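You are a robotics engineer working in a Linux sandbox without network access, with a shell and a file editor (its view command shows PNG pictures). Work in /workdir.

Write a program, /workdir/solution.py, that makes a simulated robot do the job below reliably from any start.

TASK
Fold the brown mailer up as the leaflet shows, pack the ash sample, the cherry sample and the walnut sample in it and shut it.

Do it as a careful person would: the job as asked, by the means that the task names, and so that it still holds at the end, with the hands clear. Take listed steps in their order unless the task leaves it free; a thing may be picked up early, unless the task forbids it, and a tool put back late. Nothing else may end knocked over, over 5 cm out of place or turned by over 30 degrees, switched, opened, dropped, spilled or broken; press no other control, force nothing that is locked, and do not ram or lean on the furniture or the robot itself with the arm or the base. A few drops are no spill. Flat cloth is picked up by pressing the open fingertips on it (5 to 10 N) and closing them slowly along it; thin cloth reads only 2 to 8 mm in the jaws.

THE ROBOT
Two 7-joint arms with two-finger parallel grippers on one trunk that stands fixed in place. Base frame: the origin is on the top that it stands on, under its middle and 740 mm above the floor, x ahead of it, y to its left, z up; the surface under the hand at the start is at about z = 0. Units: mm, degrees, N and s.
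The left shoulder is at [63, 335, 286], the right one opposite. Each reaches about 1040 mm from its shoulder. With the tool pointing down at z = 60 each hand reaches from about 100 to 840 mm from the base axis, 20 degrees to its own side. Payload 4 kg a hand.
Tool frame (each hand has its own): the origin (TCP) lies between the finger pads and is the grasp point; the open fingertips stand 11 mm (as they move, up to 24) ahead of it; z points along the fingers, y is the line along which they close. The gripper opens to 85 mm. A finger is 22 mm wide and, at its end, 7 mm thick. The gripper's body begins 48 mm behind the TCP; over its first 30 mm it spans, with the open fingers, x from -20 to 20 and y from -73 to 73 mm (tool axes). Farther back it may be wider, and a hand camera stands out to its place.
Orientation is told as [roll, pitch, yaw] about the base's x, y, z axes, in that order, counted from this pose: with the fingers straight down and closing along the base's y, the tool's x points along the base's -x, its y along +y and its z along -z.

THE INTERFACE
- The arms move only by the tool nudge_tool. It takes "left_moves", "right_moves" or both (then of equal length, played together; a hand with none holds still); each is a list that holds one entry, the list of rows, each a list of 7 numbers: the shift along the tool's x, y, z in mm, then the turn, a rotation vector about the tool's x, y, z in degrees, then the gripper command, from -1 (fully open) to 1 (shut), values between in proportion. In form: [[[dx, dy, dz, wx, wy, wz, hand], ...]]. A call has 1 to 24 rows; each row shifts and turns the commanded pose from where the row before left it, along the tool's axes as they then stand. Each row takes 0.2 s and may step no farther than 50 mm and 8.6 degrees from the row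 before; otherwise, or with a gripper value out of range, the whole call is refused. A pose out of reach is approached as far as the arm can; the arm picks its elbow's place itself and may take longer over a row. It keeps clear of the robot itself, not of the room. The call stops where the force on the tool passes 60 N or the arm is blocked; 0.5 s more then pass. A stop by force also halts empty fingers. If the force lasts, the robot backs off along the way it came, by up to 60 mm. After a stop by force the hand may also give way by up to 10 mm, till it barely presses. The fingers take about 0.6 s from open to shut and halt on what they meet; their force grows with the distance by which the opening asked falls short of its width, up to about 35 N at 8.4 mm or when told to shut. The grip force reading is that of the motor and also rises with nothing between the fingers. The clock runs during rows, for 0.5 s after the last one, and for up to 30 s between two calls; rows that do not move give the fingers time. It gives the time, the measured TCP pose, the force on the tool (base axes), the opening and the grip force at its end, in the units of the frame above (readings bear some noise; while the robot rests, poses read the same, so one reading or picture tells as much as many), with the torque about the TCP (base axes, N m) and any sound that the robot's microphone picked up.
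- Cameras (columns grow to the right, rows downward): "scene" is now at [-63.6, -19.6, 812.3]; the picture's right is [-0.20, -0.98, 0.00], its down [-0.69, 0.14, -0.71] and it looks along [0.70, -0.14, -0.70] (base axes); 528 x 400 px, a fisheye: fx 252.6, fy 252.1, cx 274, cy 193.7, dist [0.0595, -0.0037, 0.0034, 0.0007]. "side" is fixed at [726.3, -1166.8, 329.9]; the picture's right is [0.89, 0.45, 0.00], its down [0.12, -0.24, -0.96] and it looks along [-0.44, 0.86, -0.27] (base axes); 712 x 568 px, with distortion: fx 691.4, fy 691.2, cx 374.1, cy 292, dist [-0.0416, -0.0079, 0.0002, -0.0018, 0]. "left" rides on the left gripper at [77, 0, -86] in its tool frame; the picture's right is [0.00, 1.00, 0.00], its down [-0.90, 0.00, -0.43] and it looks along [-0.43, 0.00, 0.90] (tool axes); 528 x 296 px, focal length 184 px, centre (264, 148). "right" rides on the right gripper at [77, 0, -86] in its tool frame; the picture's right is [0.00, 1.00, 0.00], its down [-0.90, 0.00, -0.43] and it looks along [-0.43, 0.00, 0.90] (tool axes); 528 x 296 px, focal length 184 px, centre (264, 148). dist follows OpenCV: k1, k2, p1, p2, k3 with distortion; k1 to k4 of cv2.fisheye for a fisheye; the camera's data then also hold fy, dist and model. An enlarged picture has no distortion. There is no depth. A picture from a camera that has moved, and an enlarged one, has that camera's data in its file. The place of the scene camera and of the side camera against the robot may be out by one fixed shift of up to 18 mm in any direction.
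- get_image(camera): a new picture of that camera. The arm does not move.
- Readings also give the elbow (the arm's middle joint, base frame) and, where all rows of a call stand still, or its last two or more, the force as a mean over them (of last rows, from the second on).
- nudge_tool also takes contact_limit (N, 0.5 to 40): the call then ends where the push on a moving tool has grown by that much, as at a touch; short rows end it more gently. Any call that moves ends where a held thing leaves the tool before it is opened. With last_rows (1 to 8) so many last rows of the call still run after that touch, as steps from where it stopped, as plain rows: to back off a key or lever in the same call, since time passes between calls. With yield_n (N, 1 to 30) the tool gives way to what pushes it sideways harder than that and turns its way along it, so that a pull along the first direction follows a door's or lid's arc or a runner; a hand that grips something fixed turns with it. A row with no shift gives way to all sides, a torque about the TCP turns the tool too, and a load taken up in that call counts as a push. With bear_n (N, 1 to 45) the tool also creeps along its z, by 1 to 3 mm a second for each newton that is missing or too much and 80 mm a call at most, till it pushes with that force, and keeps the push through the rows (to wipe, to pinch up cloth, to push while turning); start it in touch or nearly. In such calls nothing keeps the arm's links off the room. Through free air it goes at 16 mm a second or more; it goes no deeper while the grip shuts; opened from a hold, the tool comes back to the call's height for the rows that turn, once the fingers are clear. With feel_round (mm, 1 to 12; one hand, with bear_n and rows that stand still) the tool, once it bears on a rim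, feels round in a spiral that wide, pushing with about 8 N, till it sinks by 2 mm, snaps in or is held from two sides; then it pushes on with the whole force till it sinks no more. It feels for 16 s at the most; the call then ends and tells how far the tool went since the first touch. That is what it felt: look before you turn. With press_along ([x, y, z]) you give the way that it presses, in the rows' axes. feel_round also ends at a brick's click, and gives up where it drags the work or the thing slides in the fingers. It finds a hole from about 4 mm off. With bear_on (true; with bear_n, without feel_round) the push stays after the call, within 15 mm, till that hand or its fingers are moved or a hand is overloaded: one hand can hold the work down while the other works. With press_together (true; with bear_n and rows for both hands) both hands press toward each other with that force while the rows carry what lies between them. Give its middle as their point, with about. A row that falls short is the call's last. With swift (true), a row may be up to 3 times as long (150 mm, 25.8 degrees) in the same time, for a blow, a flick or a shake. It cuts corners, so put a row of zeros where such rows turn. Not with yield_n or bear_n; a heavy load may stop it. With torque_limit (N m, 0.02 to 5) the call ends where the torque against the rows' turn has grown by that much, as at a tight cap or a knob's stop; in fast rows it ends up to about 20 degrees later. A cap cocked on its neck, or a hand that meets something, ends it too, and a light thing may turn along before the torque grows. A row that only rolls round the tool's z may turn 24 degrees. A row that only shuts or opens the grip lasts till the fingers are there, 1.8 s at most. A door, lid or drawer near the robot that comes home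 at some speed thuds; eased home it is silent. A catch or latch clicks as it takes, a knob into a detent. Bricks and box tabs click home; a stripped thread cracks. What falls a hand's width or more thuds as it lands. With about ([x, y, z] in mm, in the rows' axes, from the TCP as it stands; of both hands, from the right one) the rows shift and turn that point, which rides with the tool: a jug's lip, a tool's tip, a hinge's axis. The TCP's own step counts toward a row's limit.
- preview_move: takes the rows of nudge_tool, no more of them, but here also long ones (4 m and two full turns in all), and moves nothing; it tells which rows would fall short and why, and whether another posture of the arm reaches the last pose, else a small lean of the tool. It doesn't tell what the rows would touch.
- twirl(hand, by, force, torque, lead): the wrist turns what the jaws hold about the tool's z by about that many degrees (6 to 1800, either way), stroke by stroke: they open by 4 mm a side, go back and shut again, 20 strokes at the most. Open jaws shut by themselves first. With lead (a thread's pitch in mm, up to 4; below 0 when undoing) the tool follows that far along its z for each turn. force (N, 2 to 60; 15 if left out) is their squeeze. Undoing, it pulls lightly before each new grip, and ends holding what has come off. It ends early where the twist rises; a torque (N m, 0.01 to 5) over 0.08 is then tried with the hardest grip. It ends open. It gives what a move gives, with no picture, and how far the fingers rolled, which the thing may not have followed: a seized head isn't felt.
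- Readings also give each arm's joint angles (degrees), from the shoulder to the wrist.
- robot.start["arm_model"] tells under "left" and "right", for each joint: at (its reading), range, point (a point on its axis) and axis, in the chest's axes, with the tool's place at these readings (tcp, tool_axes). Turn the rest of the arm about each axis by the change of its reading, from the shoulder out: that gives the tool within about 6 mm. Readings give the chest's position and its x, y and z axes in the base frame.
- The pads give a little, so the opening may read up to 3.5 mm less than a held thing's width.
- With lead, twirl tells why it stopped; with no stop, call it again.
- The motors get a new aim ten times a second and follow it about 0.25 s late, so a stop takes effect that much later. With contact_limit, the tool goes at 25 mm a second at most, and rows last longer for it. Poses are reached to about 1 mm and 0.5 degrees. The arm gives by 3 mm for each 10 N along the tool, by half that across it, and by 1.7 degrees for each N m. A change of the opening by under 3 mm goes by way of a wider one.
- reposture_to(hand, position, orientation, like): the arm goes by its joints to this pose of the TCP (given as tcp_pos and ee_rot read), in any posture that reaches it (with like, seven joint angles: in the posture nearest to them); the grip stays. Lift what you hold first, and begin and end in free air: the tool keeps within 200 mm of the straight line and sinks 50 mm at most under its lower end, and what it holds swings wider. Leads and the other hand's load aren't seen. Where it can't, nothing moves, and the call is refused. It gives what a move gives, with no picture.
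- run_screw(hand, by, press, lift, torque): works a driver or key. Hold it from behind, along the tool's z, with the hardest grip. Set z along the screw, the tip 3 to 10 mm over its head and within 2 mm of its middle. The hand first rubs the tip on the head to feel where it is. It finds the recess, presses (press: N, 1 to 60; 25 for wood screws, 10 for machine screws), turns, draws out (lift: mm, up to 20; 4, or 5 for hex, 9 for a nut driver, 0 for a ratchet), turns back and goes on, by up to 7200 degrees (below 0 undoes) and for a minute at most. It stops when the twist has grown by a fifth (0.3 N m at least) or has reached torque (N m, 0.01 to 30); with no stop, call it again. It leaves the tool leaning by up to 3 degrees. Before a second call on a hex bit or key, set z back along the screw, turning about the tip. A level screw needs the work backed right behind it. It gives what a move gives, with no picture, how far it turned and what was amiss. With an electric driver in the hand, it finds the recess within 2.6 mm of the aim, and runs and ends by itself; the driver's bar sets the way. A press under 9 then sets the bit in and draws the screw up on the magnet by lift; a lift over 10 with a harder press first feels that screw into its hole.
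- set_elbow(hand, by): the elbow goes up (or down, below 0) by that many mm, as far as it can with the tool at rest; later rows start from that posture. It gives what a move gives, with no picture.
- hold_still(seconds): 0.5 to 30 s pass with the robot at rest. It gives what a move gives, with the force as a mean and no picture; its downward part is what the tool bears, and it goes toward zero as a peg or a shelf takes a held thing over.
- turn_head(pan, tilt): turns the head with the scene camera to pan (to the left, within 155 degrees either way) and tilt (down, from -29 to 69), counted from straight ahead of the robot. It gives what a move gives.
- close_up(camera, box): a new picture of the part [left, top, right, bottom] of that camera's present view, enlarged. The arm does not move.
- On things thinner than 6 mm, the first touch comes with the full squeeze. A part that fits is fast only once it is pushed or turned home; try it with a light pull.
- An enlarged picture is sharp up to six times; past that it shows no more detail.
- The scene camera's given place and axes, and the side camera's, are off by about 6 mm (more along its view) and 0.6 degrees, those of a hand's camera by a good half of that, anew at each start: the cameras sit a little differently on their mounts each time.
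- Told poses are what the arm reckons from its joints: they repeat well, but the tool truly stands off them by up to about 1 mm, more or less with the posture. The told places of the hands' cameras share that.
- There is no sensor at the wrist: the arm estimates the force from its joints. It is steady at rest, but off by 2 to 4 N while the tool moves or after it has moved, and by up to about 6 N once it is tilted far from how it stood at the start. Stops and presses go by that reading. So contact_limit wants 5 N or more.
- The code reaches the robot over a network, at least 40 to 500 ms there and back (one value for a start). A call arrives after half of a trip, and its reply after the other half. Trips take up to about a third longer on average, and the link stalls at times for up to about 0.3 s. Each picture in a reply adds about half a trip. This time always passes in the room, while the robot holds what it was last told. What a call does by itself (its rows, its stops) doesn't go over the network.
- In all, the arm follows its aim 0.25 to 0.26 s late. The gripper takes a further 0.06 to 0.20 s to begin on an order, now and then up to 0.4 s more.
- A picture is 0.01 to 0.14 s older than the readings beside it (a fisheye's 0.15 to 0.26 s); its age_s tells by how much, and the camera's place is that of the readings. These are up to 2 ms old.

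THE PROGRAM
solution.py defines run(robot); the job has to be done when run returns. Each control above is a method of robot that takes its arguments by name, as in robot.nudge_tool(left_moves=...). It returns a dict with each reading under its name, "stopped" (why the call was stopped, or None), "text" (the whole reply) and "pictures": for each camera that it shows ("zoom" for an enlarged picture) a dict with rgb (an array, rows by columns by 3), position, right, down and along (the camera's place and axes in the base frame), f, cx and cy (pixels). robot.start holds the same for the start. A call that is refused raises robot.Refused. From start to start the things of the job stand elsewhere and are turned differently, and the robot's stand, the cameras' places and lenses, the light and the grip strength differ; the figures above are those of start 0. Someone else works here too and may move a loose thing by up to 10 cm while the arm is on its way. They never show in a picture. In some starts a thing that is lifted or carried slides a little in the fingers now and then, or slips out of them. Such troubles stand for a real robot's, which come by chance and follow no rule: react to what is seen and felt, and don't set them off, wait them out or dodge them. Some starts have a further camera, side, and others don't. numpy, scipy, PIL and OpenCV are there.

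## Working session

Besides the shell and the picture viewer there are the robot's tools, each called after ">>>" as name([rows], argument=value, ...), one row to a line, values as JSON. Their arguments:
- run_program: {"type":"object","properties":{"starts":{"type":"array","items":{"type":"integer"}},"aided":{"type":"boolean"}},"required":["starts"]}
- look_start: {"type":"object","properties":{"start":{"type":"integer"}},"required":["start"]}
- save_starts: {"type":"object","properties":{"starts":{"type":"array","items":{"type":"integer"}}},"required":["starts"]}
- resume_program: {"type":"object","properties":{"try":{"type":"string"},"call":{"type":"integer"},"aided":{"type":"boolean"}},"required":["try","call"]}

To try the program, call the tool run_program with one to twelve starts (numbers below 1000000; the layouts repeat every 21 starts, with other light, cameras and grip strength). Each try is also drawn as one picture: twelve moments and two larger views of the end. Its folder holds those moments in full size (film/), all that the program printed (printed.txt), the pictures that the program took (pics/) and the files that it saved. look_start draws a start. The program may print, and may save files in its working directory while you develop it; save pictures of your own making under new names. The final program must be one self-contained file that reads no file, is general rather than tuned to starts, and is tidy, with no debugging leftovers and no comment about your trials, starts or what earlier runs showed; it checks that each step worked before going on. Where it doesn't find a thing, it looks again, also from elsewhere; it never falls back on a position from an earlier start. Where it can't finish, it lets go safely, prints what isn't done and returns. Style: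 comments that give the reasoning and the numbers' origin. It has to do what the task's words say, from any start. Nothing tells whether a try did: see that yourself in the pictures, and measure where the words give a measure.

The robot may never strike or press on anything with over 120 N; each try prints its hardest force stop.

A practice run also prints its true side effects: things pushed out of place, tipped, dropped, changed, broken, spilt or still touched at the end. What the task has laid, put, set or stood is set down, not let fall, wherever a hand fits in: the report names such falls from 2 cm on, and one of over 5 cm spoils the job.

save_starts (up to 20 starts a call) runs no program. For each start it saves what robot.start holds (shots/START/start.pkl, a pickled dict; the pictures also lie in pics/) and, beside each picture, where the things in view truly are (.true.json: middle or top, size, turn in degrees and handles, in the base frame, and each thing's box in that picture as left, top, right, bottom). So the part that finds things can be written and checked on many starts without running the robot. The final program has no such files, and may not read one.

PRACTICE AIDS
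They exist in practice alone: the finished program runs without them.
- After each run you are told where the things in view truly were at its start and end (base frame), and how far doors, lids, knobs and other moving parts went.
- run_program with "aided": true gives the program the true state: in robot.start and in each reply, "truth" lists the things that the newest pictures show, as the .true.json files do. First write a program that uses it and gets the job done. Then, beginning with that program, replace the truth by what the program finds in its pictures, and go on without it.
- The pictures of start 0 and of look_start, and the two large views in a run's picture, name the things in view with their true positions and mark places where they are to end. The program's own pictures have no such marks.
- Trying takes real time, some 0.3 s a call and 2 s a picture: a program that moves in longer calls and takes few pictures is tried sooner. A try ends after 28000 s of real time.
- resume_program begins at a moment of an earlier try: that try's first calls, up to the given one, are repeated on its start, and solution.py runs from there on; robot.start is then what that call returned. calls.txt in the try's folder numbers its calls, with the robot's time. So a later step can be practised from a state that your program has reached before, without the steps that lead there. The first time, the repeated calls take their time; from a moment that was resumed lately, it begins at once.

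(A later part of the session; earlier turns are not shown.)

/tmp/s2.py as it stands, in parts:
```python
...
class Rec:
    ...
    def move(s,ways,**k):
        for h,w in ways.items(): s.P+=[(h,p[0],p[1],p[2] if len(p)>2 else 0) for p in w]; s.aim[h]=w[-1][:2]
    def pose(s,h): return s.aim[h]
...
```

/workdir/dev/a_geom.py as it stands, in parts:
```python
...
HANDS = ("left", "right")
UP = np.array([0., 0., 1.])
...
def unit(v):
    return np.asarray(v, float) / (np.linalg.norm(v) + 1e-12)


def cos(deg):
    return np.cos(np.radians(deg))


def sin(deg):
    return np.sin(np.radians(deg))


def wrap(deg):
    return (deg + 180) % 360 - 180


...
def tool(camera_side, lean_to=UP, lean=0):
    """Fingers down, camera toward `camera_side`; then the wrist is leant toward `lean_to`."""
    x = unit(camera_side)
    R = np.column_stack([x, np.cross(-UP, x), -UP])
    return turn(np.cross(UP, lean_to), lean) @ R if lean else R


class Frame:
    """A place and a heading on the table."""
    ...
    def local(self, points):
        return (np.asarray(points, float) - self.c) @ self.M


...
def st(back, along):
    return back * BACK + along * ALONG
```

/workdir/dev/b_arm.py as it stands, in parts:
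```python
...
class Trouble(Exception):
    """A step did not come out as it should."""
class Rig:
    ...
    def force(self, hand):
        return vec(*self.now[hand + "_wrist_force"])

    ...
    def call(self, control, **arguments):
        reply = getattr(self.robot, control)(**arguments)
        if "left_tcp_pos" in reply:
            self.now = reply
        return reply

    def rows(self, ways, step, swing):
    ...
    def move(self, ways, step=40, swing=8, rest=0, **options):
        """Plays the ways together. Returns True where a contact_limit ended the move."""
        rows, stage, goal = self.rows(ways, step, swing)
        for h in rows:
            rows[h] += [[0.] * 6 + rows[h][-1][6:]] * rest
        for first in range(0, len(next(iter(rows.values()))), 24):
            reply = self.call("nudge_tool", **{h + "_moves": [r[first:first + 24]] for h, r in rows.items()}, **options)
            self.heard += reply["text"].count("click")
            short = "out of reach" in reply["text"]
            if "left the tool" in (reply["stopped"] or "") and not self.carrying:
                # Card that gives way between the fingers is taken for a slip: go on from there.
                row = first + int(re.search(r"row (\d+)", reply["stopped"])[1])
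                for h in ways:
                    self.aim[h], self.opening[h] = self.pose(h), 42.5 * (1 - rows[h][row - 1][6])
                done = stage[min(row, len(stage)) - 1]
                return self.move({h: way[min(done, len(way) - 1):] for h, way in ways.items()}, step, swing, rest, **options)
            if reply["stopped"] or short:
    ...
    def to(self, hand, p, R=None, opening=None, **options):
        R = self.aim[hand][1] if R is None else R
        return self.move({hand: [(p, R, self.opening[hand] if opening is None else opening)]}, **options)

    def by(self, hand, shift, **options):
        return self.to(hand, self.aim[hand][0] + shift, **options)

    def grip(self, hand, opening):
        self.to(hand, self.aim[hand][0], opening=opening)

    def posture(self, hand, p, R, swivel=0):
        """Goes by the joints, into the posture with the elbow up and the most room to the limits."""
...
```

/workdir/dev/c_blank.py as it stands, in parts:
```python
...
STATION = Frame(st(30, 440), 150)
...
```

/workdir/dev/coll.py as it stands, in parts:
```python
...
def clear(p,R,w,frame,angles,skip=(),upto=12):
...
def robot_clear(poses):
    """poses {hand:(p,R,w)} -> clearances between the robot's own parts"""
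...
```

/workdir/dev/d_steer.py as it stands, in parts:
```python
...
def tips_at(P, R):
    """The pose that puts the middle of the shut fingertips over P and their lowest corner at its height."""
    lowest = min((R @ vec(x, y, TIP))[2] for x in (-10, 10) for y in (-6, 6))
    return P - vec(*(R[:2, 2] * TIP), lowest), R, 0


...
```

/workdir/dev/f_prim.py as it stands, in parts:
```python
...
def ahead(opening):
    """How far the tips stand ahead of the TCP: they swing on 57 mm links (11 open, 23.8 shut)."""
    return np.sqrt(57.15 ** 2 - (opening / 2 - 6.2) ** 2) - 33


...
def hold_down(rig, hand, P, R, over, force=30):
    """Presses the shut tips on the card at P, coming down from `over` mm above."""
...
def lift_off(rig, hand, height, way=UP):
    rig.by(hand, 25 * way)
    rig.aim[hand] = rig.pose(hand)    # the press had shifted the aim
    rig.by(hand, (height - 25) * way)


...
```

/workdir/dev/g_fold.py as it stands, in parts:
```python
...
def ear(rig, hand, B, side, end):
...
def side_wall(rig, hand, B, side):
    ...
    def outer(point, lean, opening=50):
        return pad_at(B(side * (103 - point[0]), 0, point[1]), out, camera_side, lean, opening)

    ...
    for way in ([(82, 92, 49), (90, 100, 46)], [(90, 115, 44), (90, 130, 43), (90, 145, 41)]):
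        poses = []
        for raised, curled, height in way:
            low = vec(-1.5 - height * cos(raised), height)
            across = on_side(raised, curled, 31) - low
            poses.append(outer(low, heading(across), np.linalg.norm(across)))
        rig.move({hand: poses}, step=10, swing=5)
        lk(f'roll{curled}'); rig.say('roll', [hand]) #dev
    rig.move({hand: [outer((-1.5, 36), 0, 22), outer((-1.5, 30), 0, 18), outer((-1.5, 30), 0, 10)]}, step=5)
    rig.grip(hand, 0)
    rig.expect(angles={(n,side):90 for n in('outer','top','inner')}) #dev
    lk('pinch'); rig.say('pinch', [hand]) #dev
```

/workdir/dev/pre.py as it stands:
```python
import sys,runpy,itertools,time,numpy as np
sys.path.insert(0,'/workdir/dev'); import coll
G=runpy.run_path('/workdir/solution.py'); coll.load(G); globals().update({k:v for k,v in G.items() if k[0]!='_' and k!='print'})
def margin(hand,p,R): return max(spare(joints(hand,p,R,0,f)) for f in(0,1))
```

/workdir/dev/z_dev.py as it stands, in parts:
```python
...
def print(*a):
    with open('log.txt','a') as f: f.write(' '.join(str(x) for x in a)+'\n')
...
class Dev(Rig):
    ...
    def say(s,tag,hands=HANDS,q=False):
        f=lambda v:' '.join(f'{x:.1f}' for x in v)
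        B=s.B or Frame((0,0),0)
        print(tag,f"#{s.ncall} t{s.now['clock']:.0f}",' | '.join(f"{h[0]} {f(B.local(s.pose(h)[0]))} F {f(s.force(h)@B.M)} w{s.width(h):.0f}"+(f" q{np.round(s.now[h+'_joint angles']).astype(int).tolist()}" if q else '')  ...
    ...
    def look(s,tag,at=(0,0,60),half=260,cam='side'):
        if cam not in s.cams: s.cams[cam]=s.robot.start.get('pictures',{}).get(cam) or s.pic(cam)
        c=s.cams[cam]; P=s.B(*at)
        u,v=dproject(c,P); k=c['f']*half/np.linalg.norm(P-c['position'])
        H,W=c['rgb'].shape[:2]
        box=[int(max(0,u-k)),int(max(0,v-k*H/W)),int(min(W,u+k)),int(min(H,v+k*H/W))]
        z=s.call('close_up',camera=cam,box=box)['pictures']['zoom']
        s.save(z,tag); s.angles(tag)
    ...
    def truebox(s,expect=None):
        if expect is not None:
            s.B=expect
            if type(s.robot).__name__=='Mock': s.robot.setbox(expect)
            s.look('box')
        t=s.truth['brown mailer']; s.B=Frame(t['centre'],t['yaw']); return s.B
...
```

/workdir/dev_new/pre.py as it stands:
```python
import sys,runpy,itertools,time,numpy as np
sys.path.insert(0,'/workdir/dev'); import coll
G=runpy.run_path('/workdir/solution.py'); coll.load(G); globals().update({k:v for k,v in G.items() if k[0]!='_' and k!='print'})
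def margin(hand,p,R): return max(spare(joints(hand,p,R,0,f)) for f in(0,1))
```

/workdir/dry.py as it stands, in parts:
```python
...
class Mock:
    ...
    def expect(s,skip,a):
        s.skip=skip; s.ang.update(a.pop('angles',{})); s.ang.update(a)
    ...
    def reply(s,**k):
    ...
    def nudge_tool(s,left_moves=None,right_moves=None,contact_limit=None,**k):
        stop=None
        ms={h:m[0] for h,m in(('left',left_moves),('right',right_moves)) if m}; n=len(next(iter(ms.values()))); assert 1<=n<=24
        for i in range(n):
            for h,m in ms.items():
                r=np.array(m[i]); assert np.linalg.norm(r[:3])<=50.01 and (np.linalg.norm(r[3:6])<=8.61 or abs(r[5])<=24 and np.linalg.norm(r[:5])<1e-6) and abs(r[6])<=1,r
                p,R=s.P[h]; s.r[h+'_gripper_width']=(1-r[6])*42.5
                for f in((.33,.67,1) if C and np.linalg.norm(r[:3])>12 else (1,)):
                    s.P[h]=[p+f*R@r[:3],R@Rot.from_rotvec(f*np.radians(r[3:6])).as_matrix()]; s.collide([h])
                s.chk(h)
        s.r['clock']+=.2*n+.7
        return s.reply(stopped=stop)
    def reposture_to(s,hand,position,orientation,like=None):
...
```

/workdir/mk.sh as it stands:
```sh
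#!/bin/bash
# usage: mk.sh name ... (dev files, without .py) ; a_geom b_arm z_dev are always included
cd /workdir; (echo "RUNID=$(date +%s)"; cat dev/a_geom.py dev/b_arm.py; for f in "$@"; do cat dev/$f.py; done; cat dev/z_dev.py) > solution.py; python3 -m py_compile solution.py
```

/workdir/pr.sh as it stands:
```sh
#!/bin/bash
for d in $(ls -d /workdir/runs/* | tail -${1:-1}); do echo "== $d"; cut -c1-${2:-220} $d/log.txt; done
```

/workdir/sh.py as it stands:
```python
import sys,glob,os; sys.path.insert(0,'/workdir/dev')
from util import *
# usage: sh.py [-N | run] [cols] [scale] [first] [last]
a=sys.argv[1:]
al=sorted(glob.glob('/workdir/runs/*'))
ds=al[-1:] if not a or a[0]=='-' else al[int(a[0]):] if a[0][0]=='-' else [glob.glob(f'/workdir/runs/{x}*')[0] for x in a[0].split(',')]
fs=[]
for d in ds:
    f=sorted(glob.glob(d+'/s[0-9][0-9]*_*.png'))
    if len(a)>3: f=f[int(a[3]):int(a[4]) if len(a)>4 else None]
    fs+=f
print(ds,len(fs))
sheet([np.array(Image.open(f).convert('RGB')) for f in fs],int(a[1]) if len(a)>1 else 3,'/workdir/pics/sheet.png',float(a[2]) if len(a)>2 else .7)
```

View /workdir/pics/sheet.png

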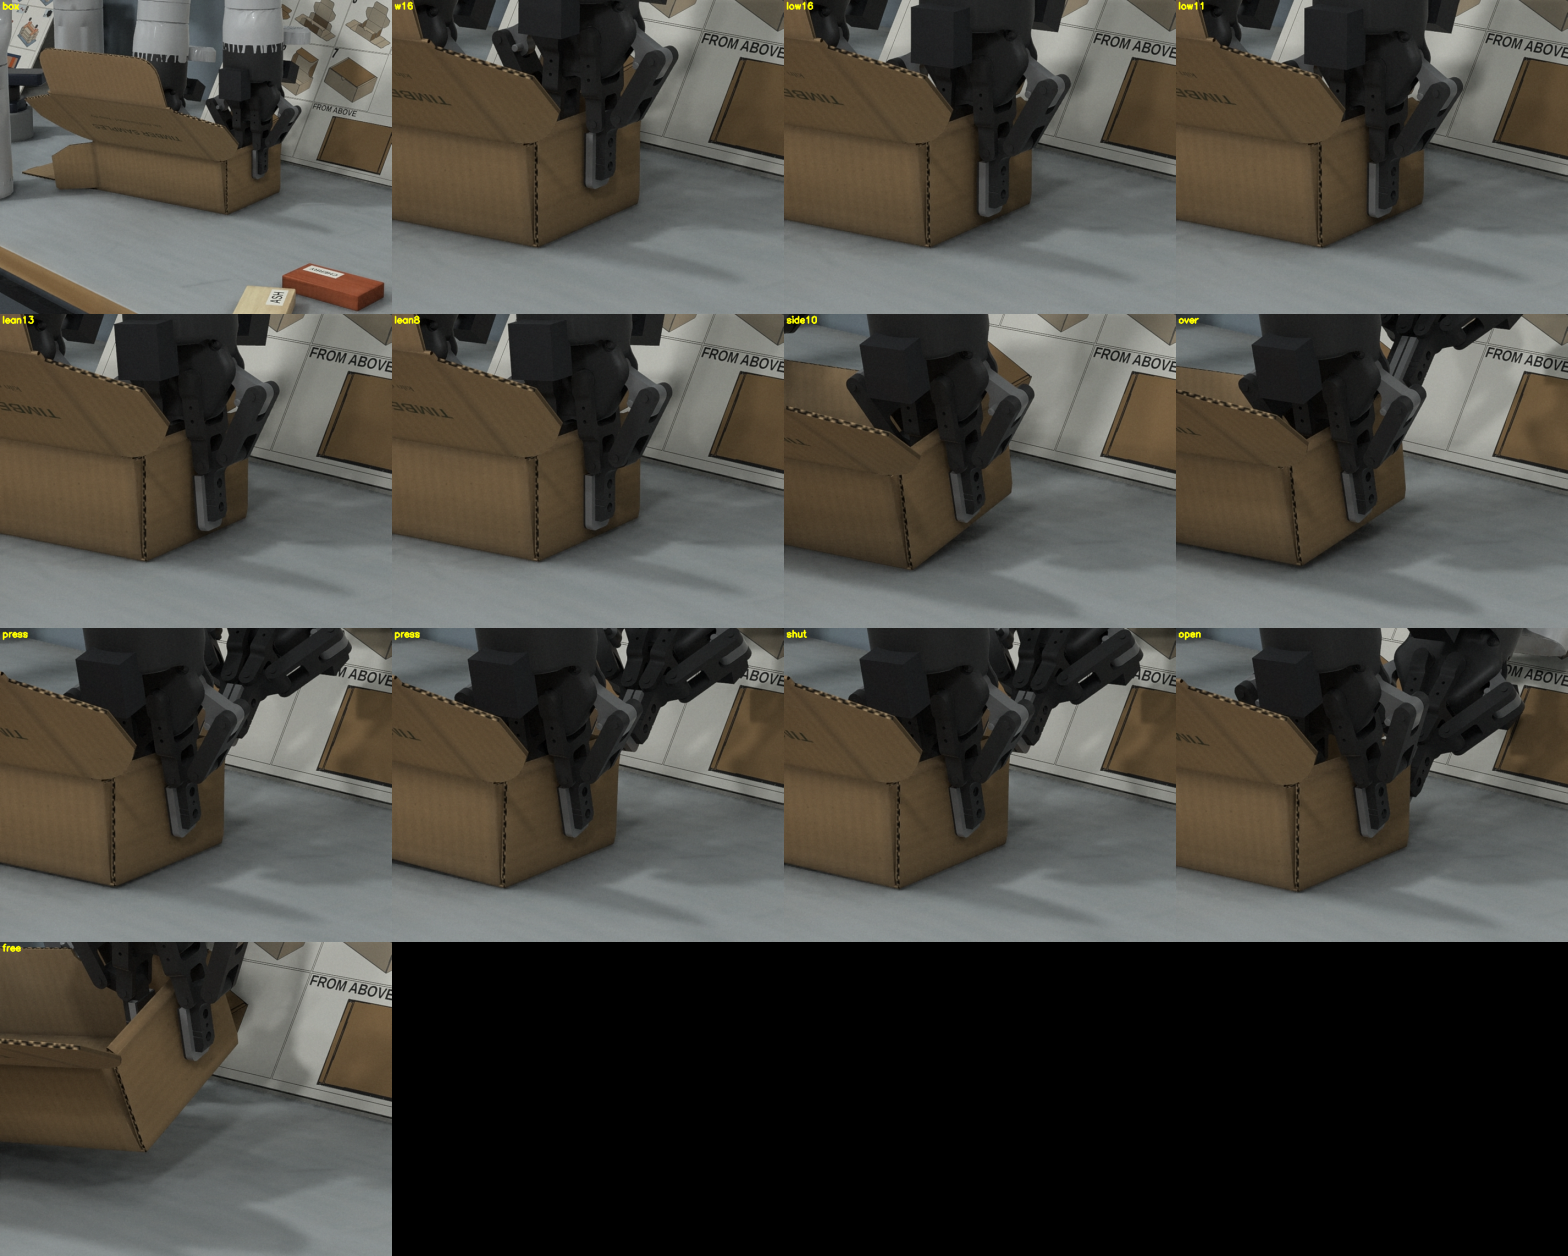

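```bash
cd /workdir
cat > dev/e20.py <<'E'
def main(b):
    mock=type(b.robot).__name__=='Mock'
    if mock:
        B=b.truebox(STATION); b.posture('left',tips_at(B(65,-5,3),tool(-B.V,-B.V,8))[0],tool(-B.V,-B.V,8)); b.grip('left',0); b.posture('right',B(-99.4,0,54),tool(-B.V)); b.grip('right',10)
        b.expect(angles={'front':82,('front ear',1):-22,'back':82,'lid':-39,'tuck':26,('back ear',1):-31,**{(n,-1):90 for n in('outer','top','inner','front ear','back ear')}},skip=[(n,-1) for n in('outer','inner','front ear','back ear')])
    B=b.truebox(STATION); side=-1
    def lk(t):
        b.say(t+' g%.0f'%b.now['right_gripper_force']); b.look(t,at=(-90,0,60),half=130); return b.heard
    def at(v,z,R,w,du=0): return (B(side*(99.4-du),v,z)-ahead(w)*R[:,2],R,w)
    def done():
        b.call('hold_still',seconds=3); lk('dwell')
        b.to('right',b.aim['right'][0]+2*UP,opening=40); lk('open'); b.by('right',80*UP); lk('free')
    R=tool(-B.V,B.V,42)
    b.move({'right':[at(0,31,tool(-B.V),16),at(-38,30,R,16)]},step=6,swing=4)
    b.move({'right':[at(-38,30,R,11)]},rest=4)
    if lk('lean'): return done()
    for z in (22,16,10,4):
        b.move({'right':[at(-38,z,R,11)]},step=3,rest=3)
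        if lk(f'z{z}'): return done()
        if b.force('right')[2]>30 or (b.pose('right')[0]+24*R[:,2])[2]<12: break
    R=tool(-B.V,B.V,15)
    b.move({'right':[at(-38,30,b.aim['right'][1],16),at(26,26,R,16)]},step=6,swing=4)
    b.move({'right':[at(26,26,R,10)]},rest=4)
    if lk('side10'): return done()
    lift_off(b,'left',90,unit(UP+.2*B.U)); B=b.truebox(B)
    R=tool(-B.V,-B.V,42); p=tips_at(B(side*97,-36,76),R)[0]
    b.move({'left':[(p+160*B.U+30*UP-20*B.V,R),(p+14*UP-20*B.V,R),(p+10*UP,R)]}); lk('over')
    b.to('left',p-UP,step=4)
    for f in (12,25,40):
        b.call("nudge_tool",left_moves=[[[0,0,0,0,0,0,1]]*6],bear_n=f,bear_on=True,press_along=(R.T@-UP).tolist())
        if lk('press'): break
    b.grip('right',4); lk('shut')
    lift_off(b,'left',30,unit(UP-1.5*B.V)); b.by('left',140*B.U)
    b.grip('right',60); lk('open')
E
./mk.sh c_blank h_model d_steer f_prim g_fold e20 && C=5-60 timeout 250 python3 dry.py 17 1 | cut -c1-260
```

```text
#7  r finger (top, -1) 4; r link (top, -1) 5; r body lid 0; r body tuck 2; r body (wing, -1) 0
#8  r body lid 0; r body tuck 2; r body (wing, -1) 0; r finger (top, -1) 4; r link (top, -1) 3
DRY call 10 right margin 1 [ 429. -321.   45.] [-33.  44.   0. 132. -83.  42. 174.] wrist dist 316
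#10  r body lid 0; r body tuck 0; r body (wing, -1) 0; r link (top, -1) 3; r body (top, -1) 0
DRY call 12 right margin -1 [ 429. -321.   37.] [-33.  45.   0. 132. -84.  42. 176.] wrist dist 316
#12  r body back 4; r body lid 0; r body tuck 0; r body (wing, -1) 0; r link (top, -1) 3; r body (top, -1) 0
DRY call 14 right margin -2 [ 429. -321.   31.] [-33.  47.   0. 132. -85.  42. 177.] wrist dist 317
#14  r body back 0; r body lid 0; r body tuck 0; r body (wing, -1) 0; r link (top, -1) 4; r body (top, -1) 0
DRY call 16 right margin -2 [ 429. -321.   33.] [-33.  46.   0. 132. -85.  42. 177.] wrist dist 316
#16  r body back 4; r body lid 0; r body tuck 0; r body (wing, -1) 0; r link (top, -1) 4; r body (top, -1) 0; r finger (top, -1) 6
#17  r finger (top, -1) 4; r link (top, -1) 2
#22  hand hand 16
#24  hand hand 18; l tip (top, -1) 3
#25  hand hand 23; l tip (top, -1) 3
#27  hand hand 23; l tip (top, -1) 3
#29  hand hand 23; l tip (top, -1) 3
#31  hand hand 23; r finger (top, -1) 4; r link (top, -1) 0
#33 lift_off hand hand 25
ok
calls 37 clock 44
```

```bash
cd /workdir && python3 - <<'E'
s=open('dev/e20.py').read()
i=s.index("    R=tool(-B.V,B.V,42)"); j=s.index("    R=tool(-B.V,B.V,15)")
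s=s[:i]+s[j:]
s=s.replace("at(-38,30,b.aim['right'][1],16)","at(0,31,tool(-B.V),16)").replace("B=b.truebox(B)","B=b.truebox(B); lk('lifted')")
open('dev/e20.py','w').write(s)
E
./mk.sh c_blank h_model d_steer f_prim g_fold e20 && C=5-60 timeout 250 python3 dry.py 17 1 | cut -c1-260
```

```text
#7  r finger (top, -1) 4; r link (top, -1) 5
#8  r finger (top, -1) 4; r link (top, -1) 2
#14  hand hand 16
#16  hand hand 18; l tip (top, -1) 3
#17  hand hand 23; l tip (top, -1) 3
#19  hand hand 23; l tip (top, -1) 3
#21  hand hand 23; l tip (top, -1) 3
#23  hand hand 23; r finger (top, -1) 4; r link (top, -1) 0
#25 lift_off hand hand 25
ok
calls 29 clock 33
```

>>> resume_program(try="037_start17", call=107, aided=true)

```text
start 17: the program ran to its end; ended at 262 s after 25 calls; force stops 0; side effects: sample box front is still touched; sample box left dust is still touched; picture: runs/039_start17/film.png
truly, at the start (base frame, mm): brown mailer middle [282.0, -366.0, 2.0], turned -170.0 degrees; ash sample middle [453.0, -730.0, 8.0], turned 83.0 degrees; brown mailer inside top [282.0, -370.0, 3.0], turned -170.0 degrees; cherry sample middle [518.0, -658.0, 8.0], turned 145.0 degrees; walnut sample middle [663.0, -526.0, 8.0], turned -173.0 degrees; leaflet middle [531.0, -78.0, 133.0], turned -41.0 degrees; brown mailer left lid wing middle [432.0, -532.0, 2.0], turned to 0.0 degrees (shut 90.0, open 0.0); brown mailer left front ear middle [390.0, -249.0, 2.0], turned to -0.0 degrees (shut 90.0, open 0.0); brown mailer lid middle [316.0, -553.0, 2.0], turned to 0.0 degrees (shut 90.0, open 0.0); brown mailer left back ear middle [424.0, -436.0, 2.0], turned to 0.0 degrees (shut 90.0, open 0.0); brown mailer tuck flap middle [333.0, -642.0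, 2.0], turned to -0.0 degrees (shut 90.0, open 0.0); brown mailer back wall middle [299.0, -460.0, 2.0], turned to -0.0 degrees (shut 90.0, open 0.0); brown mailer front wall middle [264.0, -272.0, 2.0], turned to 0.0 degrees (shut 90.0, open 0.0); brown mailer left outer wall middle [417.0, -341.0, 2.0], turned to 0.0 degrees (shut 90.0, open 0.0); brown mailer right lid wing middle [200.0, -575.0, 2.0], turned to 0.0 degrees (shut 90.0, open 0.0); brown mailer left wall top middle [455.0, -334.0, 2.0], turned to 0.0 degrees (shut 90.0, open 0.0)
truly, at the end (base frame, mm): brown mailer middle [311.0, -281.0, 4.0], turned 155.0 degrees; ash sample middle [453.0, -730.0, 8.0], turned 83.0 degrees; brown mailer inside top [310.0, -284.0, 5.0], turned 155.0 degrees; cherry sample middle [518.0, -658.0, 8.0], turned 145.0 degrees; walnut sample middle [663.0, -526.0, 8.0], turned -173.0 degrees; brown mailer left back ear middle [386.0, -356.0, 41.0], turned to 89.5 degrees (shut 90.0, open 0.0); brown mailer left outer wall middle [405.0, -323.0, 38.0], turned to 89.7 degrees (shut 90.0, open 0.0); brown mailer left inner wall middle [399.0, -320.0, 40.0], turned to 101.0 degrees (shut 90.0, open 0.0); brown mailer left wall top middle [403.0, -321.0, 74.0], turned to 78.3 degrees (shut 90.0, open 0.0); brown mailer front wall middle [340.0, -220.0, 35.0], turned to 83.1 degrees (shut 90.0, open 0.0); brown mailer left lid wing middle [370.0, -432.0, 114.0], turned to -1.0 degrees (shut 90.0, open 0.0); brown mailer back wall middle [284.0, -338.0, 41.0], turned to 83.7 degrees (shut 90.0, open 0.0); brown mailer right front ear middle [230.0, -157.0, 33.0], turned to -22.0 degrees (shut 90.0, open 0.0); brown mailer lid middle [264.0, -381.0, 115.0], turned to -44.6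 degrees (shut 90.0, open 0.0); brown mailer right outer wall middle [186.0, -222.0, 4.0], turned to 0.5 degrees (shut 90.0, open 0.0); brown mailer right back ear middle [166.0, -298.0, 38.0], turned to -30.0 degrees (shut 90.0, open 0.0)
truly, parts that move: brown mailer left lid wing turns from 90 (shut) to 0 (open) degrees: 0 at the start, -1 to 0 on the way, -1 at the end; brown mailer left front ear turns from 90 (shut) to 0 (open) degrees: -0 at the start, -0 to 90 on the way, 89.9 at the end; brown mailer lid turns from 90 (shut) to 0 (open) degrees: 0 at the start, -44.6 to 0 on the way, -44.6 at the end; brown mailer left back ear turns from 90 (shut) to 0 (open) degrees: 0 at the start, 0 to 90 on the way, 89.5 at the end; brown mailer tuck flap turns from 90 (shut) to 0 (open) degrees: -0 at the start, -0 to 26 on the way, 26 at the end; brown mailer back wall turns from 90 (shut) to 0 (open) degrees: -0 at the start, -0 to 83.8 on the way, 83.7 at the end; brown mailer front wall turns from 90 (shut) to 0 (open) degrees: 0 at the start, 0 to 83.8 on the way, 83.1 at the end; brown mailer left outer wall turns from 90 (shut) to 0 (open) degrees: 0 at the start, 0 to 90.4 on the way, 89.7 at the end
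```

```bash
cd /workdir && ./pr.sh 1; python3 sh.py - 4 .55
```

```text
== /workdir/runs/039_start17
  > box Ltop=53 Linn=123 Lout=90 Lfroear=90 Lbacear=90 fro=82 Rfroear=-22 bac=81 Rbacear=-30 | box -5 6 2 yaw 1 tilt 0
side10 g4 #4 t238 l 63.5 -8.9 27.7 F 4.4 -3.2 29.0 w0 | r -99.8 31.6 45.1 F 0.2 -0.2 0.9 w12
  > side10 Ltop=56 Linn=121 Lout=90 Lfroear=90 Lbacear=90 fro=82 Rfroear=-22 bac=82 Rbacear=-30 | box 0 0 2 yaw 0 tilt 0
  > box Ltop=57 Linn=120 Lout=90 Lfroear=90 Lbacear=90 fro=82 Rfroear=-22 bac=82 Rbacear=-30 | box -0 1 2 yaw 0 tilt 0
lifted g3 #8 t240 l 85.5 -12.8 96.8 F -0.4 -0.0 -0.2 w0 | r -99.4 30.6 45.1 F -1.2 -0.5 1.1 w11
  > lifted Ltop=57 Linn=120 Lout=90 Lfroear=90 Lbacear=90 fro=82 Rfroear=-22 bac=82 Rbacear=-30 | box 0 0 2 yaw 0 tilt 0
over g2 #10 t244 l -97.6 -51.4 109.8 F -1.9 -1.5 0.2 w0 | r -99.5 30.6 45.2 F -1.0 -0.4 1.8 w11
  > over Ltop=58 Linn=120 Lout=90 Lfroear=90 Lbacear=90 fro=82 Rfroear=-22? bac=82 Rbacear=-30 lid=-40 tuc=26 | box 1 0 2 yaw 0 tilt 0
press g2 #13 t248 l -98.3 -51.5 99.6 F -0.5 -2.7 12.1 w0 | r -99.7 30.7 45.1 F -1.6 0.2 1.5 w11
  > press Ltop=58 Linn=120 Lout=90 Lfroear=90 Lbacear=90 fro=82 Rfroear=-22? bac=82 Rbacear=-30 lid=-40 tuc=26 | box 1 0 2 yaw 0 tilt 0
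press g3 #15 t251 l -100.4 -51.7 99.0 F 2.3 -5.7 24.3 w0 | r -100.4 30.9 45.1 F -4.0 0.8 1.1 w11
  > press Ltop=63 Linn=115 Lout=90 Lfroear=90 Lbacear=90 fro=82 Rfroear=-22? bac=82 Rbacear=-30 lid=-40 tuc=26 | box 0 0 5 yaw 0 tilt 2
press g4 #17 t253 l -103.3 -51.4 98.0 F 5.2 -7.3 39.2 w0 | r -102.4 31.9 44.8 F -6.7 2.0 1.3 w11
  > press Ltop=71 Linn=109 Lout=90 Lfroear=90 Lbacear=90 fro=83 Rfroear=-22? bac=83 Rbacear=-30 lid=-40 tuc=26 | box 0 0 9 yaw -1 tilt 4
shut g15 #19 t255 l -101.5 -51.1 97.5 F 6.8 -8.4 40.1 w0 | r -101.4 31.9 45.1 F -5.6 2.1 1.1 w10
  > shut Ltop=76 Linn=104 Lout=90 Lfroear=90 Lbacear=90 fro=83 Rfroear=-22? bac=83 Rbacear=-30 lid=-40 tuc=26 | box 0 -1 6 yaw -1 tilt 2
   SOUND heard: click, click
open g0 #24 t262 l 41.0 -75.6 85.4 F -6.1 0.4 6.6 w0 | r -76.3 21.6 45.1 F -0.2 0.2 0.0 w60
  > open Ltop=78 Linn=101 Lout=90 Lfroear=90 Lbacear=90 fro=83 Rfroear=-22 bac=84 Rbacear=-30? lid=-45 tuc=26? | box 29 -5 4 yaw 4 tilt 2
['/workdir/runs/039_start17'] 10
```

View /workdir/pics/sheet.png

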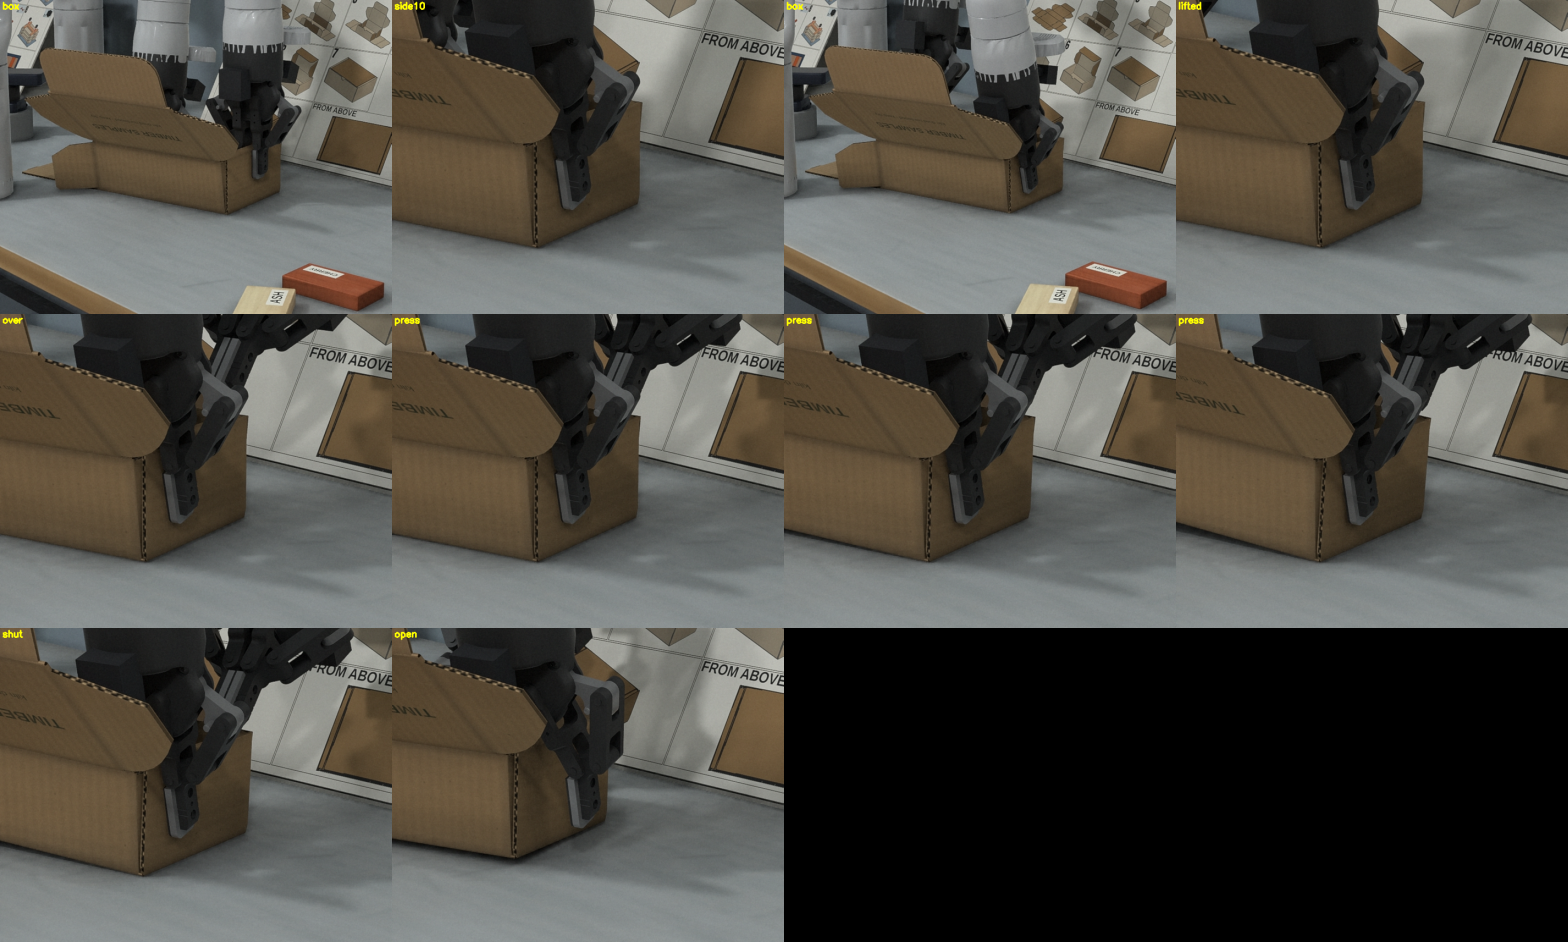

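```bash
cd /workdir
cat > /tmp/s1.py <<'E'
exec(open('/workdir/dev/pre.py').read())
for side,B,hand,other in((-1,STATION,'right','left'),(1,Frame(st(10,550),107),'left','right')):
    ang={'front':82,'back':82,'lid':-39,'tuck':26,**{(n,s):90 for n in('outer','top','inner','front ear','back ear') for s in(-1,side)}}
    res=[]
    for pv,pl in((26,15),(32,20)):
      Rp=tool(-B.V,B.V,pl); pp=B(side*99.4,pv,26)-24*Rp[:,2]
      print(side,pv,pl,'pincher margin',round(margin(hand,pp,Rp)),{k:round(v) for k,v in coll.clear(pp,Rp,10,B,ang,[(n,side) for n in('outer','top','inner','front ear','back ear')],12).items()})
      for lean,az in itertools.product((35,42,50),(-20,-45,-70,-90,-110)):
        way=-side*B.U*cos(az)+B.V*sin(az)
        for cam in (-90,-45,-135,0,180,90):
            R=tool(-side*B.U*cos(cam)+B.V*sin(cam),way,lean); p=tips_at(B(side*97,-38,75),R)[0]
            m=margin(other,p,R)
            if m<8: continue
            c=coll.robot_clear({hand:(pp,Rp,10),other:(p,R,0)}); c2=coll.clear(p,R,0,B,ang,[(n,side) for n in('outer','top','inner','front ear','back ear')],12)
            res.append((round(min(c.values())),pv,pl,lean,az,cam,round(m),min(c,key=c.get),{k:round(v) for k,v in c2.items()}))
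    for r in sorted(res,key=lambda r:-r[0])[:14]: print(r)
E
timeout 550 python3 /tmp/s1.py | cut -c1-200
```

```text
-1 26 15 pincher margin 15 {('link', 'lid'): 11}
-1 32 20 pincher margin 14 {('link', 'back'): 1, ('link', 'lid'): 1, ('body', 'lid'): 1, ('link', ('wing', -1)): 2, ('body', ('wing', -1)): 1}
(45, 32, 20, 50, -90, -90, 53, ('hand', 'hand'), {('body', 'leaflet'): 5, ('cam', 'leaflet'): 11})
(45, 32, 20, 50, -90, 90, 53, ('hand', 'hand'), {('body', 'leaflet'): 4})
(42, 32, 20, 50, -70, -90, 65, ('hand', 'hand'), {})
(42, 32, 20, 50, -70, 90, 65, ('hand', 'hand'), {})
(40, 32, 20, 42, -90, 90, 51, ('hand', 'hand'), {})
(39, 32, 20, 42, -90, -90, 51, ('hand', 'hand'), {})
(37, 32, 20, 42, -70, -90, 70, ('hand', 'hand'), {})
(37, 32, 20, 42, -70, 90, 57, ('hand', 'hand'), {})
(37, 32, 20, 50, -45, 90, 49, ('hand', 'hand'), {})
(37, 32, 20, 50, -70, -45, 65, ('hand', 'hand'), {})
(37, 32, 20, 50, -90, -45, 53, ('hand', 'hand'), {('body', 'leaflet'): 5, ('cam', 'leaflet'): 16})
(37, 32, 20, 50, -90, -135, 53, ('hand', 'hand'), {('body', 'leaflet'): 5, ('cam', 'leaflet'): 7})
(37, 32, 20, 50, -90, 0, 52, ('hand', 'hand'), {('body', 'leaflet'): 3})
(37, 32, 20, 50, -90, 180, 53, ('hand', 'hand'), {('body', 'leaflet'): 3})
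1 26 15 pincher margin 42 {('link', 'lid'): 11}
1 32 20 pincher margin 42 {('link', 'back'): 1, ('link', 'lid'): 1, ('body', 'lid'): 1, ('link', ('wing', 1)): 2, ('body', ('wing', 1)): 1}
(20, 32, 20, 35, -20, -45, 44, ('hand', 'hand'), {})
(18, 26, 15, 35, -90, -90, 36, ('left', 'arm right'), {})
(18, 26, 15, 50, -20, -45, 35, ('left', 'arm right'), {})
(17, 26, 15, 35, -70, -90, 36, ('hand', 'hand'), {})
(16, 26, 15, 35, -70, 90, 10, ('hand', 'hand'), {})
(16, 26, 15, 35, -110, -90, 39, ('hand', 'hand'), {})
(16, 32, 20, 35, -20, -90, 44, ('hand', 'hand'), {})
(16, 32, 20, 35, -20, 90, 39, ('hand', 'hand'), {})
(14, 26, 15, 50, -20, 0, 35, ('hand', 'hand'), {('cam', 'front'): 5})
(14, 26, 15, 50, -20, 180, 35, ('hand', 'hand'), {})
(13, 26, 15, 42, -20, -45, 42, ('hand', 'hand'), {})
(13, 26, 15, 42, -110, -90, 30, ('left', 'arm right'), {})
(13, 26, 15, 42, -110, -135, 30, ('left', 'arm right'), {})
(13, 32, 20, 42, -20, -90, 43, ('left', 'arm right'), {})
```

```bash
cd /workdir && cat > /tmp/s1.py <<'E'
exec(open('/workdir/dev/pre.py').read())
for side,B,hand,other in((1,Frame(st(10,550),107),'left','right'),):
    ang={'front':82,'back':82,'lid':-39,'tuck':26,**{(n,s):90 for n in('outer','top','inner','front ear','back ear') for s in(-1,side)}}
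    res=[]
    for pv,pl in((-28,20),(-30,30)):
      Rp=tool(-B.V,-B.V,pl); pp=B(side*99.4,pv,26)-24*Rp[:,2]
      print(side,pv,pl,'pincher margin',round(margin(hand,pp,Rp)),{k:round(v) for k,v in coll.clear(pp,Rp,10,B,ang,[(n,side) for n in('outer','top','inner','front ear','back ear')],12).items()})
      for lean,az in itertools.product((0,15,25,35),(0,30,60,90)):
        way=-side*B.U*cos(az)+B.V*sin(az)
        for cam in (-90,-45,0,45):
            if lean==0 and az: continue
            R=tool(-side*B.U*cos(cam)+B.V*sin(cam),way,lean); p=tips_at(B(side*97,38,75),R)[0]
            m=margin(other,p,R)
            if m<5: continue
            c=coll.robot_clear({hand:(pp,Rp,10),other:(p,R,0)}); c2=coll.clear(p,R,0,B,ang,[(n,side) for n in('outer','top','inner','front ear','back ear')],12)
            res.append((round(min(c.values())),pv,pl,lean,az,cam,round(m),min(c,key=c.get),{k:round(v) for k,v in c2.items()}))
    for r in sorted(res,key=lambda r:-r[0])[:22]: print(r)
E
timeout 550 python3 /tmp/s1.py | cut -c1-200
```

```text
1 -28 20 pincher margin 14 {('link', 'front'): 5}
1 -30 30 pincher margin -99 {('finger', 'front'): 9, ('link', 'front'): 0}
(63, -30, 30, 35, 30, 45, 8, ('hand', 'hand'), {('cam', 'lid'): 0, ('cam', 'tuck'): 6})
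(62, -30, 30, 25, 30, 45, 7, ('hand', 'hand'), {('cam', 'lid'): 1})
(61, -30, 30, 35, 30, -45, 8, ('hand', 'hand'), {('link', 'lid'): 7})
(58, -30, 30, 35, 30, 0, 8, ('hand', 'hand'), {('link', 'lid'): 7})
(56, -30, 30, 25, 30, -45, 7, ('hand', 'hand'), {})
(55, -30, 30, 15, 30, 45, 7, ('hand', 'hand'), {})
(55, -30, 30, 35, 0, 45, 23, ('hand', 'hand'), {})
(54, -28, 20, 35, 30, 45, 8, ('hand', 'hand'), {('cam', 'lid'): 0, ('cam', 'tuck'): 6})
(50, -30, 30, 25, 0, 45, 18, ('hand', 'hand'), {})
(47, -30, 30, 15, 30, -45, 7, ('hand', 'hand'), {})
(47, -30, 30, 25, 30, 0, 7, ('hand', 'hand'), {})
(47, -30, 30, 35, 30, -90, 8, ('hand', 'hand'), {})
(45, -28, 20, 25, 30, 45, 7, ('hand', 'hand'), {('cam', 'lid'): 1})
(42, -30, 30, 15, 0, 45, 14, ('hand', 'hand'), {})
(38, -28, 20, 35, 30, -45, 8, ('hand', 'hand'), {('link', 'lid'): 7})
(38, -30, 30, 15, 30, 0, 7, ('hand', 'hand'), {})
(37, -28, 20, 35, 0, 45, 23, ('hand', 'hand'), {})
(37, -30, 30, 0, 0, 45, 10, ('hand', 'hand'), {})
(35, -30, 30, 25, 0, -45, 18, ('hand', 'hand'), {})
(35, -30, 30, 35, 0, -45, 23, ('hand', 'hand'), {})
(34, -30, 30, 15, 0, -45, 14, ('hand', 'hand'), {})
(33, -28, 20, 35, 30, 0, 8, ('hand', 'hand'), {('link', 'lid'): 7})
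```

```bash
cd /workdir && python3 - <<'E'
s=open('dev/g_fold.py').read()
i=s.index("    rig.move({hand: [outer((-1.5, 36), 0, 22)")
s=s[:i]+'''    rig.move({hand: [outer((-1.5, 36), 0, 22), outer((-3.6, 31), 0, 16)]}, step=5)
    rig.expect(angles={(n,side):90 for n in('outer','top','inner')}) #dev


def lock_side(rig, hand, B, side):
    out, other, heard = side * B.U, HANDS[hand == "left"], rig.heard
    def lk(t): rig.say(t+' g%.0f'%rig.now[hand+'_gripper_force']); rig.look(t,at=(side*90,0,60),half=150) #dev
    rig.expect([(n,side) for n in('outer','top','inner','front ear','back ear')]) #dev
    R = tool(-B.V, B.V, 15)
    rig.move({hand: [(B(side * 99.4, 26, 26) - ahead(16) * R[:, 2], R, 16)]}, step=6, swing=4)
    rig.to(hand, rig.aim[hand][0], opening=10, rest=3)
    lift_off(rig, other, 95)
    lk('pinch') #dev
    R = tool(-B.V, -B.V, 38)
    p = tips_at(B(side * 97, -42, 76) + out * ((rig.pose(hand)[0] - B.c) @ out - 99.4), R)[0]
    rig.move({other: [(p + 25 * UP - 20 * B.V - 130 * out, R), (p + 16 * UP - 20 * B.V, R), (p + 8 * UP, R)]})
    rig.to(other, p - UP, step=4)
    for force, opening in ((20, 10), (35, 10), (45, 10), (45, 10), (45, 4), (45, 4), (45, 0), (45, 0)):
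        if opening != rig.opening[hand]:
            rig.grip(hand, opening)
        drift = np.clip((rig.pose(other)[0] - p) @ out, -3, 3)
        if rig.heard == heard:
            rig.call("nudge_tool", **{other + "_moves": [[[*(-drift / 4 * R.T @ out).tolist(), 0, 0, 0, 1]] * 6]},
                     bear_n=force, bear_on=True, press_along=(R.T @ -UP).tolist())
        lk('press%d' % force) #dev
        if rig.heard > heard:
            break
    lift_off(rig, other, 70, -R[:, 2])
    if rig.heard == heard:
        raise Trouble("the tabs of a side wall did not click home")


def slide(rig, hand, B, goal):
    """Slides the box to the goal by what the hand has hold of."""
    p, R = rig.aim[hand]
    frames = [Frame(B.c + k * (goal.c - B.c), B.yaw + k * wrap(goal.yaw - B.yaw)) for k in np.linspace(0, 1, 7)[1:]]
    rig.move({hand: [(F.out(B.local(p)) + UP, F.M @ B.M.T @ R) for F in frames]}, step=16, swing=4)
'''
open('dev/g_fold.py','w').write(s)
s=open('dev/b_arm.py').read()
s=s.replace("""            self.now = reply
        return reply""","""            self.now = reply
        self.heard += reply["text"].count("click")
        return reply""").replace("""            self.heard += reply["text"].count("click")
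            short""","""            short""")
open('dev/b_arm.py','w').write(s)
s=open('dry.py').read()
s=s.replace("        return s.reply(stopped=stop)","        return s.reply(stopped=stop,text='click' if k.get('bear_n',0)>40 else '')")
open('dry.py','w').write(s)
E
grep -n "click" runs/039_start17/calls.txt | head -3
cat > dev/e21.py <<'E'
STATION2=Frame(st(10,550),107)
def main(b):
    mock=type(b.robot).__name__=='Mock'
    if mock:
        B=b.truebox(STATION); b.posture('left',tips_at(B(65,-5,3),tool(-B.V,-B.V,8))[0],tool(-B.V,-B.V,8)); b.grip('left',0); b.posture('right',B(-99.4,0,54),tool(-B.V)); b.grip('right',10)
        b.expect(angles={'front':82,('front ear',1):-22,'back':82,'lid':-39,'tuck':26,('back ear',1):-31,**{(n,-1):90 for n in('outer','top','inner','front ear','back ear')}},skip=[(n,-1) for n in('outer','top','inner','front ear','back ear')])
    B=b.truebox(STATION); b.grip('right',16)
    lock_side(b,'right',B,-1); b.grip('right',0); B=b.truebox(B)
    b.move({'left':[(B(-30,-110,170),b.aim['left'][1]),(B(150,-110,200),tool(-B.V))]})
    slide(b,'right',B,STATION2); B=b.truebox(STATION2)
    b.grip('right',34); b.by('right',-85*b.aim['right'][1][:,2]); b.look('let go'); B=b.truebox()
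    b.expect()
    hold_down(b,'right',B(-50,-5,3),tool(-B.V,-B.V,8),95)
    b.to('left',B(230,40,130),tool(B.U,B.U,30)); b.say('EARS',q=True)
    ear(b,'left',B,1,1); ear(b,'left',B,1,-1); b.say('SIDE',q=True); B=b.truebox()
    b.to('left',B(240,-10,110),tool(-B.V,B.U,6))
    side_wall(b,'left',B,1); lock_side(b,'left',b.truebox(),1)
    b.by('right',-150*B.U+40*UP)
    b.grip('left',34); b.by('left',-85*b.aim['left'][1][:,2]); b.look('free')
E
./mk.sh c_blank h_model d_steer f_prim g_fold e21 && C=5-160 timeout 550 python3 dry.py 17 1 | cut -c1-260
```

```text
#13 lock_side hand hand 19
#14 lock_side hand hand 21
#15 lock_side hand hand 25
#17 lock_side hand hand 25
#19 lock_side hand hand 25
#26 slide r link back 0; r link lid 0; r link (wing, -1) 0; r finger back 2; r body lid 0; r body (wing, -1) 0; r body tuck 0
#31 hold_down r link (top, -1) 5; r link (inner, -1) 5
#32 hold_down r link (top, -1) 0; r link (inner, -1) 0; r link (front ear, -1) 3; r link (outer, -1) 2
#33 hold_down r link (front ear, -1) 3; r link (outer, -1) 2; r link (top, -1) 0; r link (inner, -1) 0
DRY call 35 left jump [  62.   30.   -0.  113.  -36.    9. -136.] [  63.   35.   -0.  121. -148.   14.  -21.]
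#44 ear l cam leaflet 1; l link leaflet 10
#46 ear l cam leaflet 5; l link leaflet 16
DRY call 48 left margin 0 [ 374. -255.   42.] [  61.   51.   -0.  106. -175.   21.   64.] wrist dist 449
DRY call 48 left jump [  62.   51.   -0.  105. -179.   20.   76.] [ 62.  51.  -0. 103. 179.  18.  82.]
DRY call 48 left jump [ 64.  53.  -0.  94. 140.   6. 125.] [ 64.  53.  -0.  90.  94.   4. 170.]
#48 ear/sweep l link (back ear, 1) 7
DRY call 49 left jump [ 64.  53.  -0.  90.  94.   4. 170.] [  63.   54.   -0.   88.   62.    5. -158.]
DRY call 52 left jump [  63.   54.   -0.   88.   62.    5. -158.] [ 64.  53.  -0.  92. 119.   5. 146.]
DRY call 52 left margin -1 [ 378. -272.   40.] [ 63.  52.  -0. 102. 176.  16.  88.] wrist dist 471
DRY call 52 left jump [ 62.  51.  -0. 104. 179.  19.  81.] [  62.   51.   -0.  105. -178.   20.   73.]
#52 ear l link (back ear, 1) 6
DRY call 54 left jump [  55.   39.   -0.  117. -137.   12.   31.] [ 55.  38.  -0. 112. -81.   9. -19.]
DRY call 54 left jump [ 55.  38.  -0. 112. -81.   9. -19.] [ 55.  37.  -0. 108. -36.  14. -60.]
DRY call 63 left jump [ 58.  36.  -0. 109. -23.  15. -53.] [  56.   36.   -0.  118. -109.    9.   35.]
DRY call 64 left jump [  58.   41.   -0.  108. -103.    8.   26.] [ 59.  40.  -0. 104. -55.   9. -24.]
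#64 side_wall hand hand 21
DRY call 66 left jump [ 57.  28.  -0. 108. -19.  21. -58.] [ 56.  31.  -0. 115. -71.   9.  -5.]
DRY call 66 left jump [ 56.  31.  -0. 115. -71.   9.  -5.] [  55.   37.   -0.  121. -143.   18.   69.]
#66 side_wall hand hand 21
DRY call 70 left jump [ 60.  47.  -0.  96. -96.   8.  17.] [ 60.  48.  -0.  90. -40.  11. -40.]
#70 side_wall l tip (front ear, 1) 3; l tip (back ear, 1) 3
#72 side_wall l tip (front ear, 1) 3; l tip (back ear, 1) 3; l finger (front ear, 1) 5; l finger (back ear, 1) 5
#74 side_wall l tip (front ear, 1) 3; l finger (front ear, 1) 3; l tip (back ear, 1) 3; l finger (back ear, 1) 3
#77 lock_side/lift_off r link (outer, -1) 7; r link (top, -1) 1; r link (inner, -1) 1
#80 lock_side left arm right 3; hand hand 20
#81 lock_side hand hand 21; left arm right 11
#82 lock_side hand hand 24; left arm right 11
#84 lock_side hand hand 24; left arm right 11
#86 lock_side hand hand 24; left arm right 11
#88 lock_side/lift_off left arm right 11
#89 lock_side/lift_off left arm right 10
#90  left arm right 6
#91  left arm right 6
#92  left arm right -45
ok
calls 93 clock 128
```

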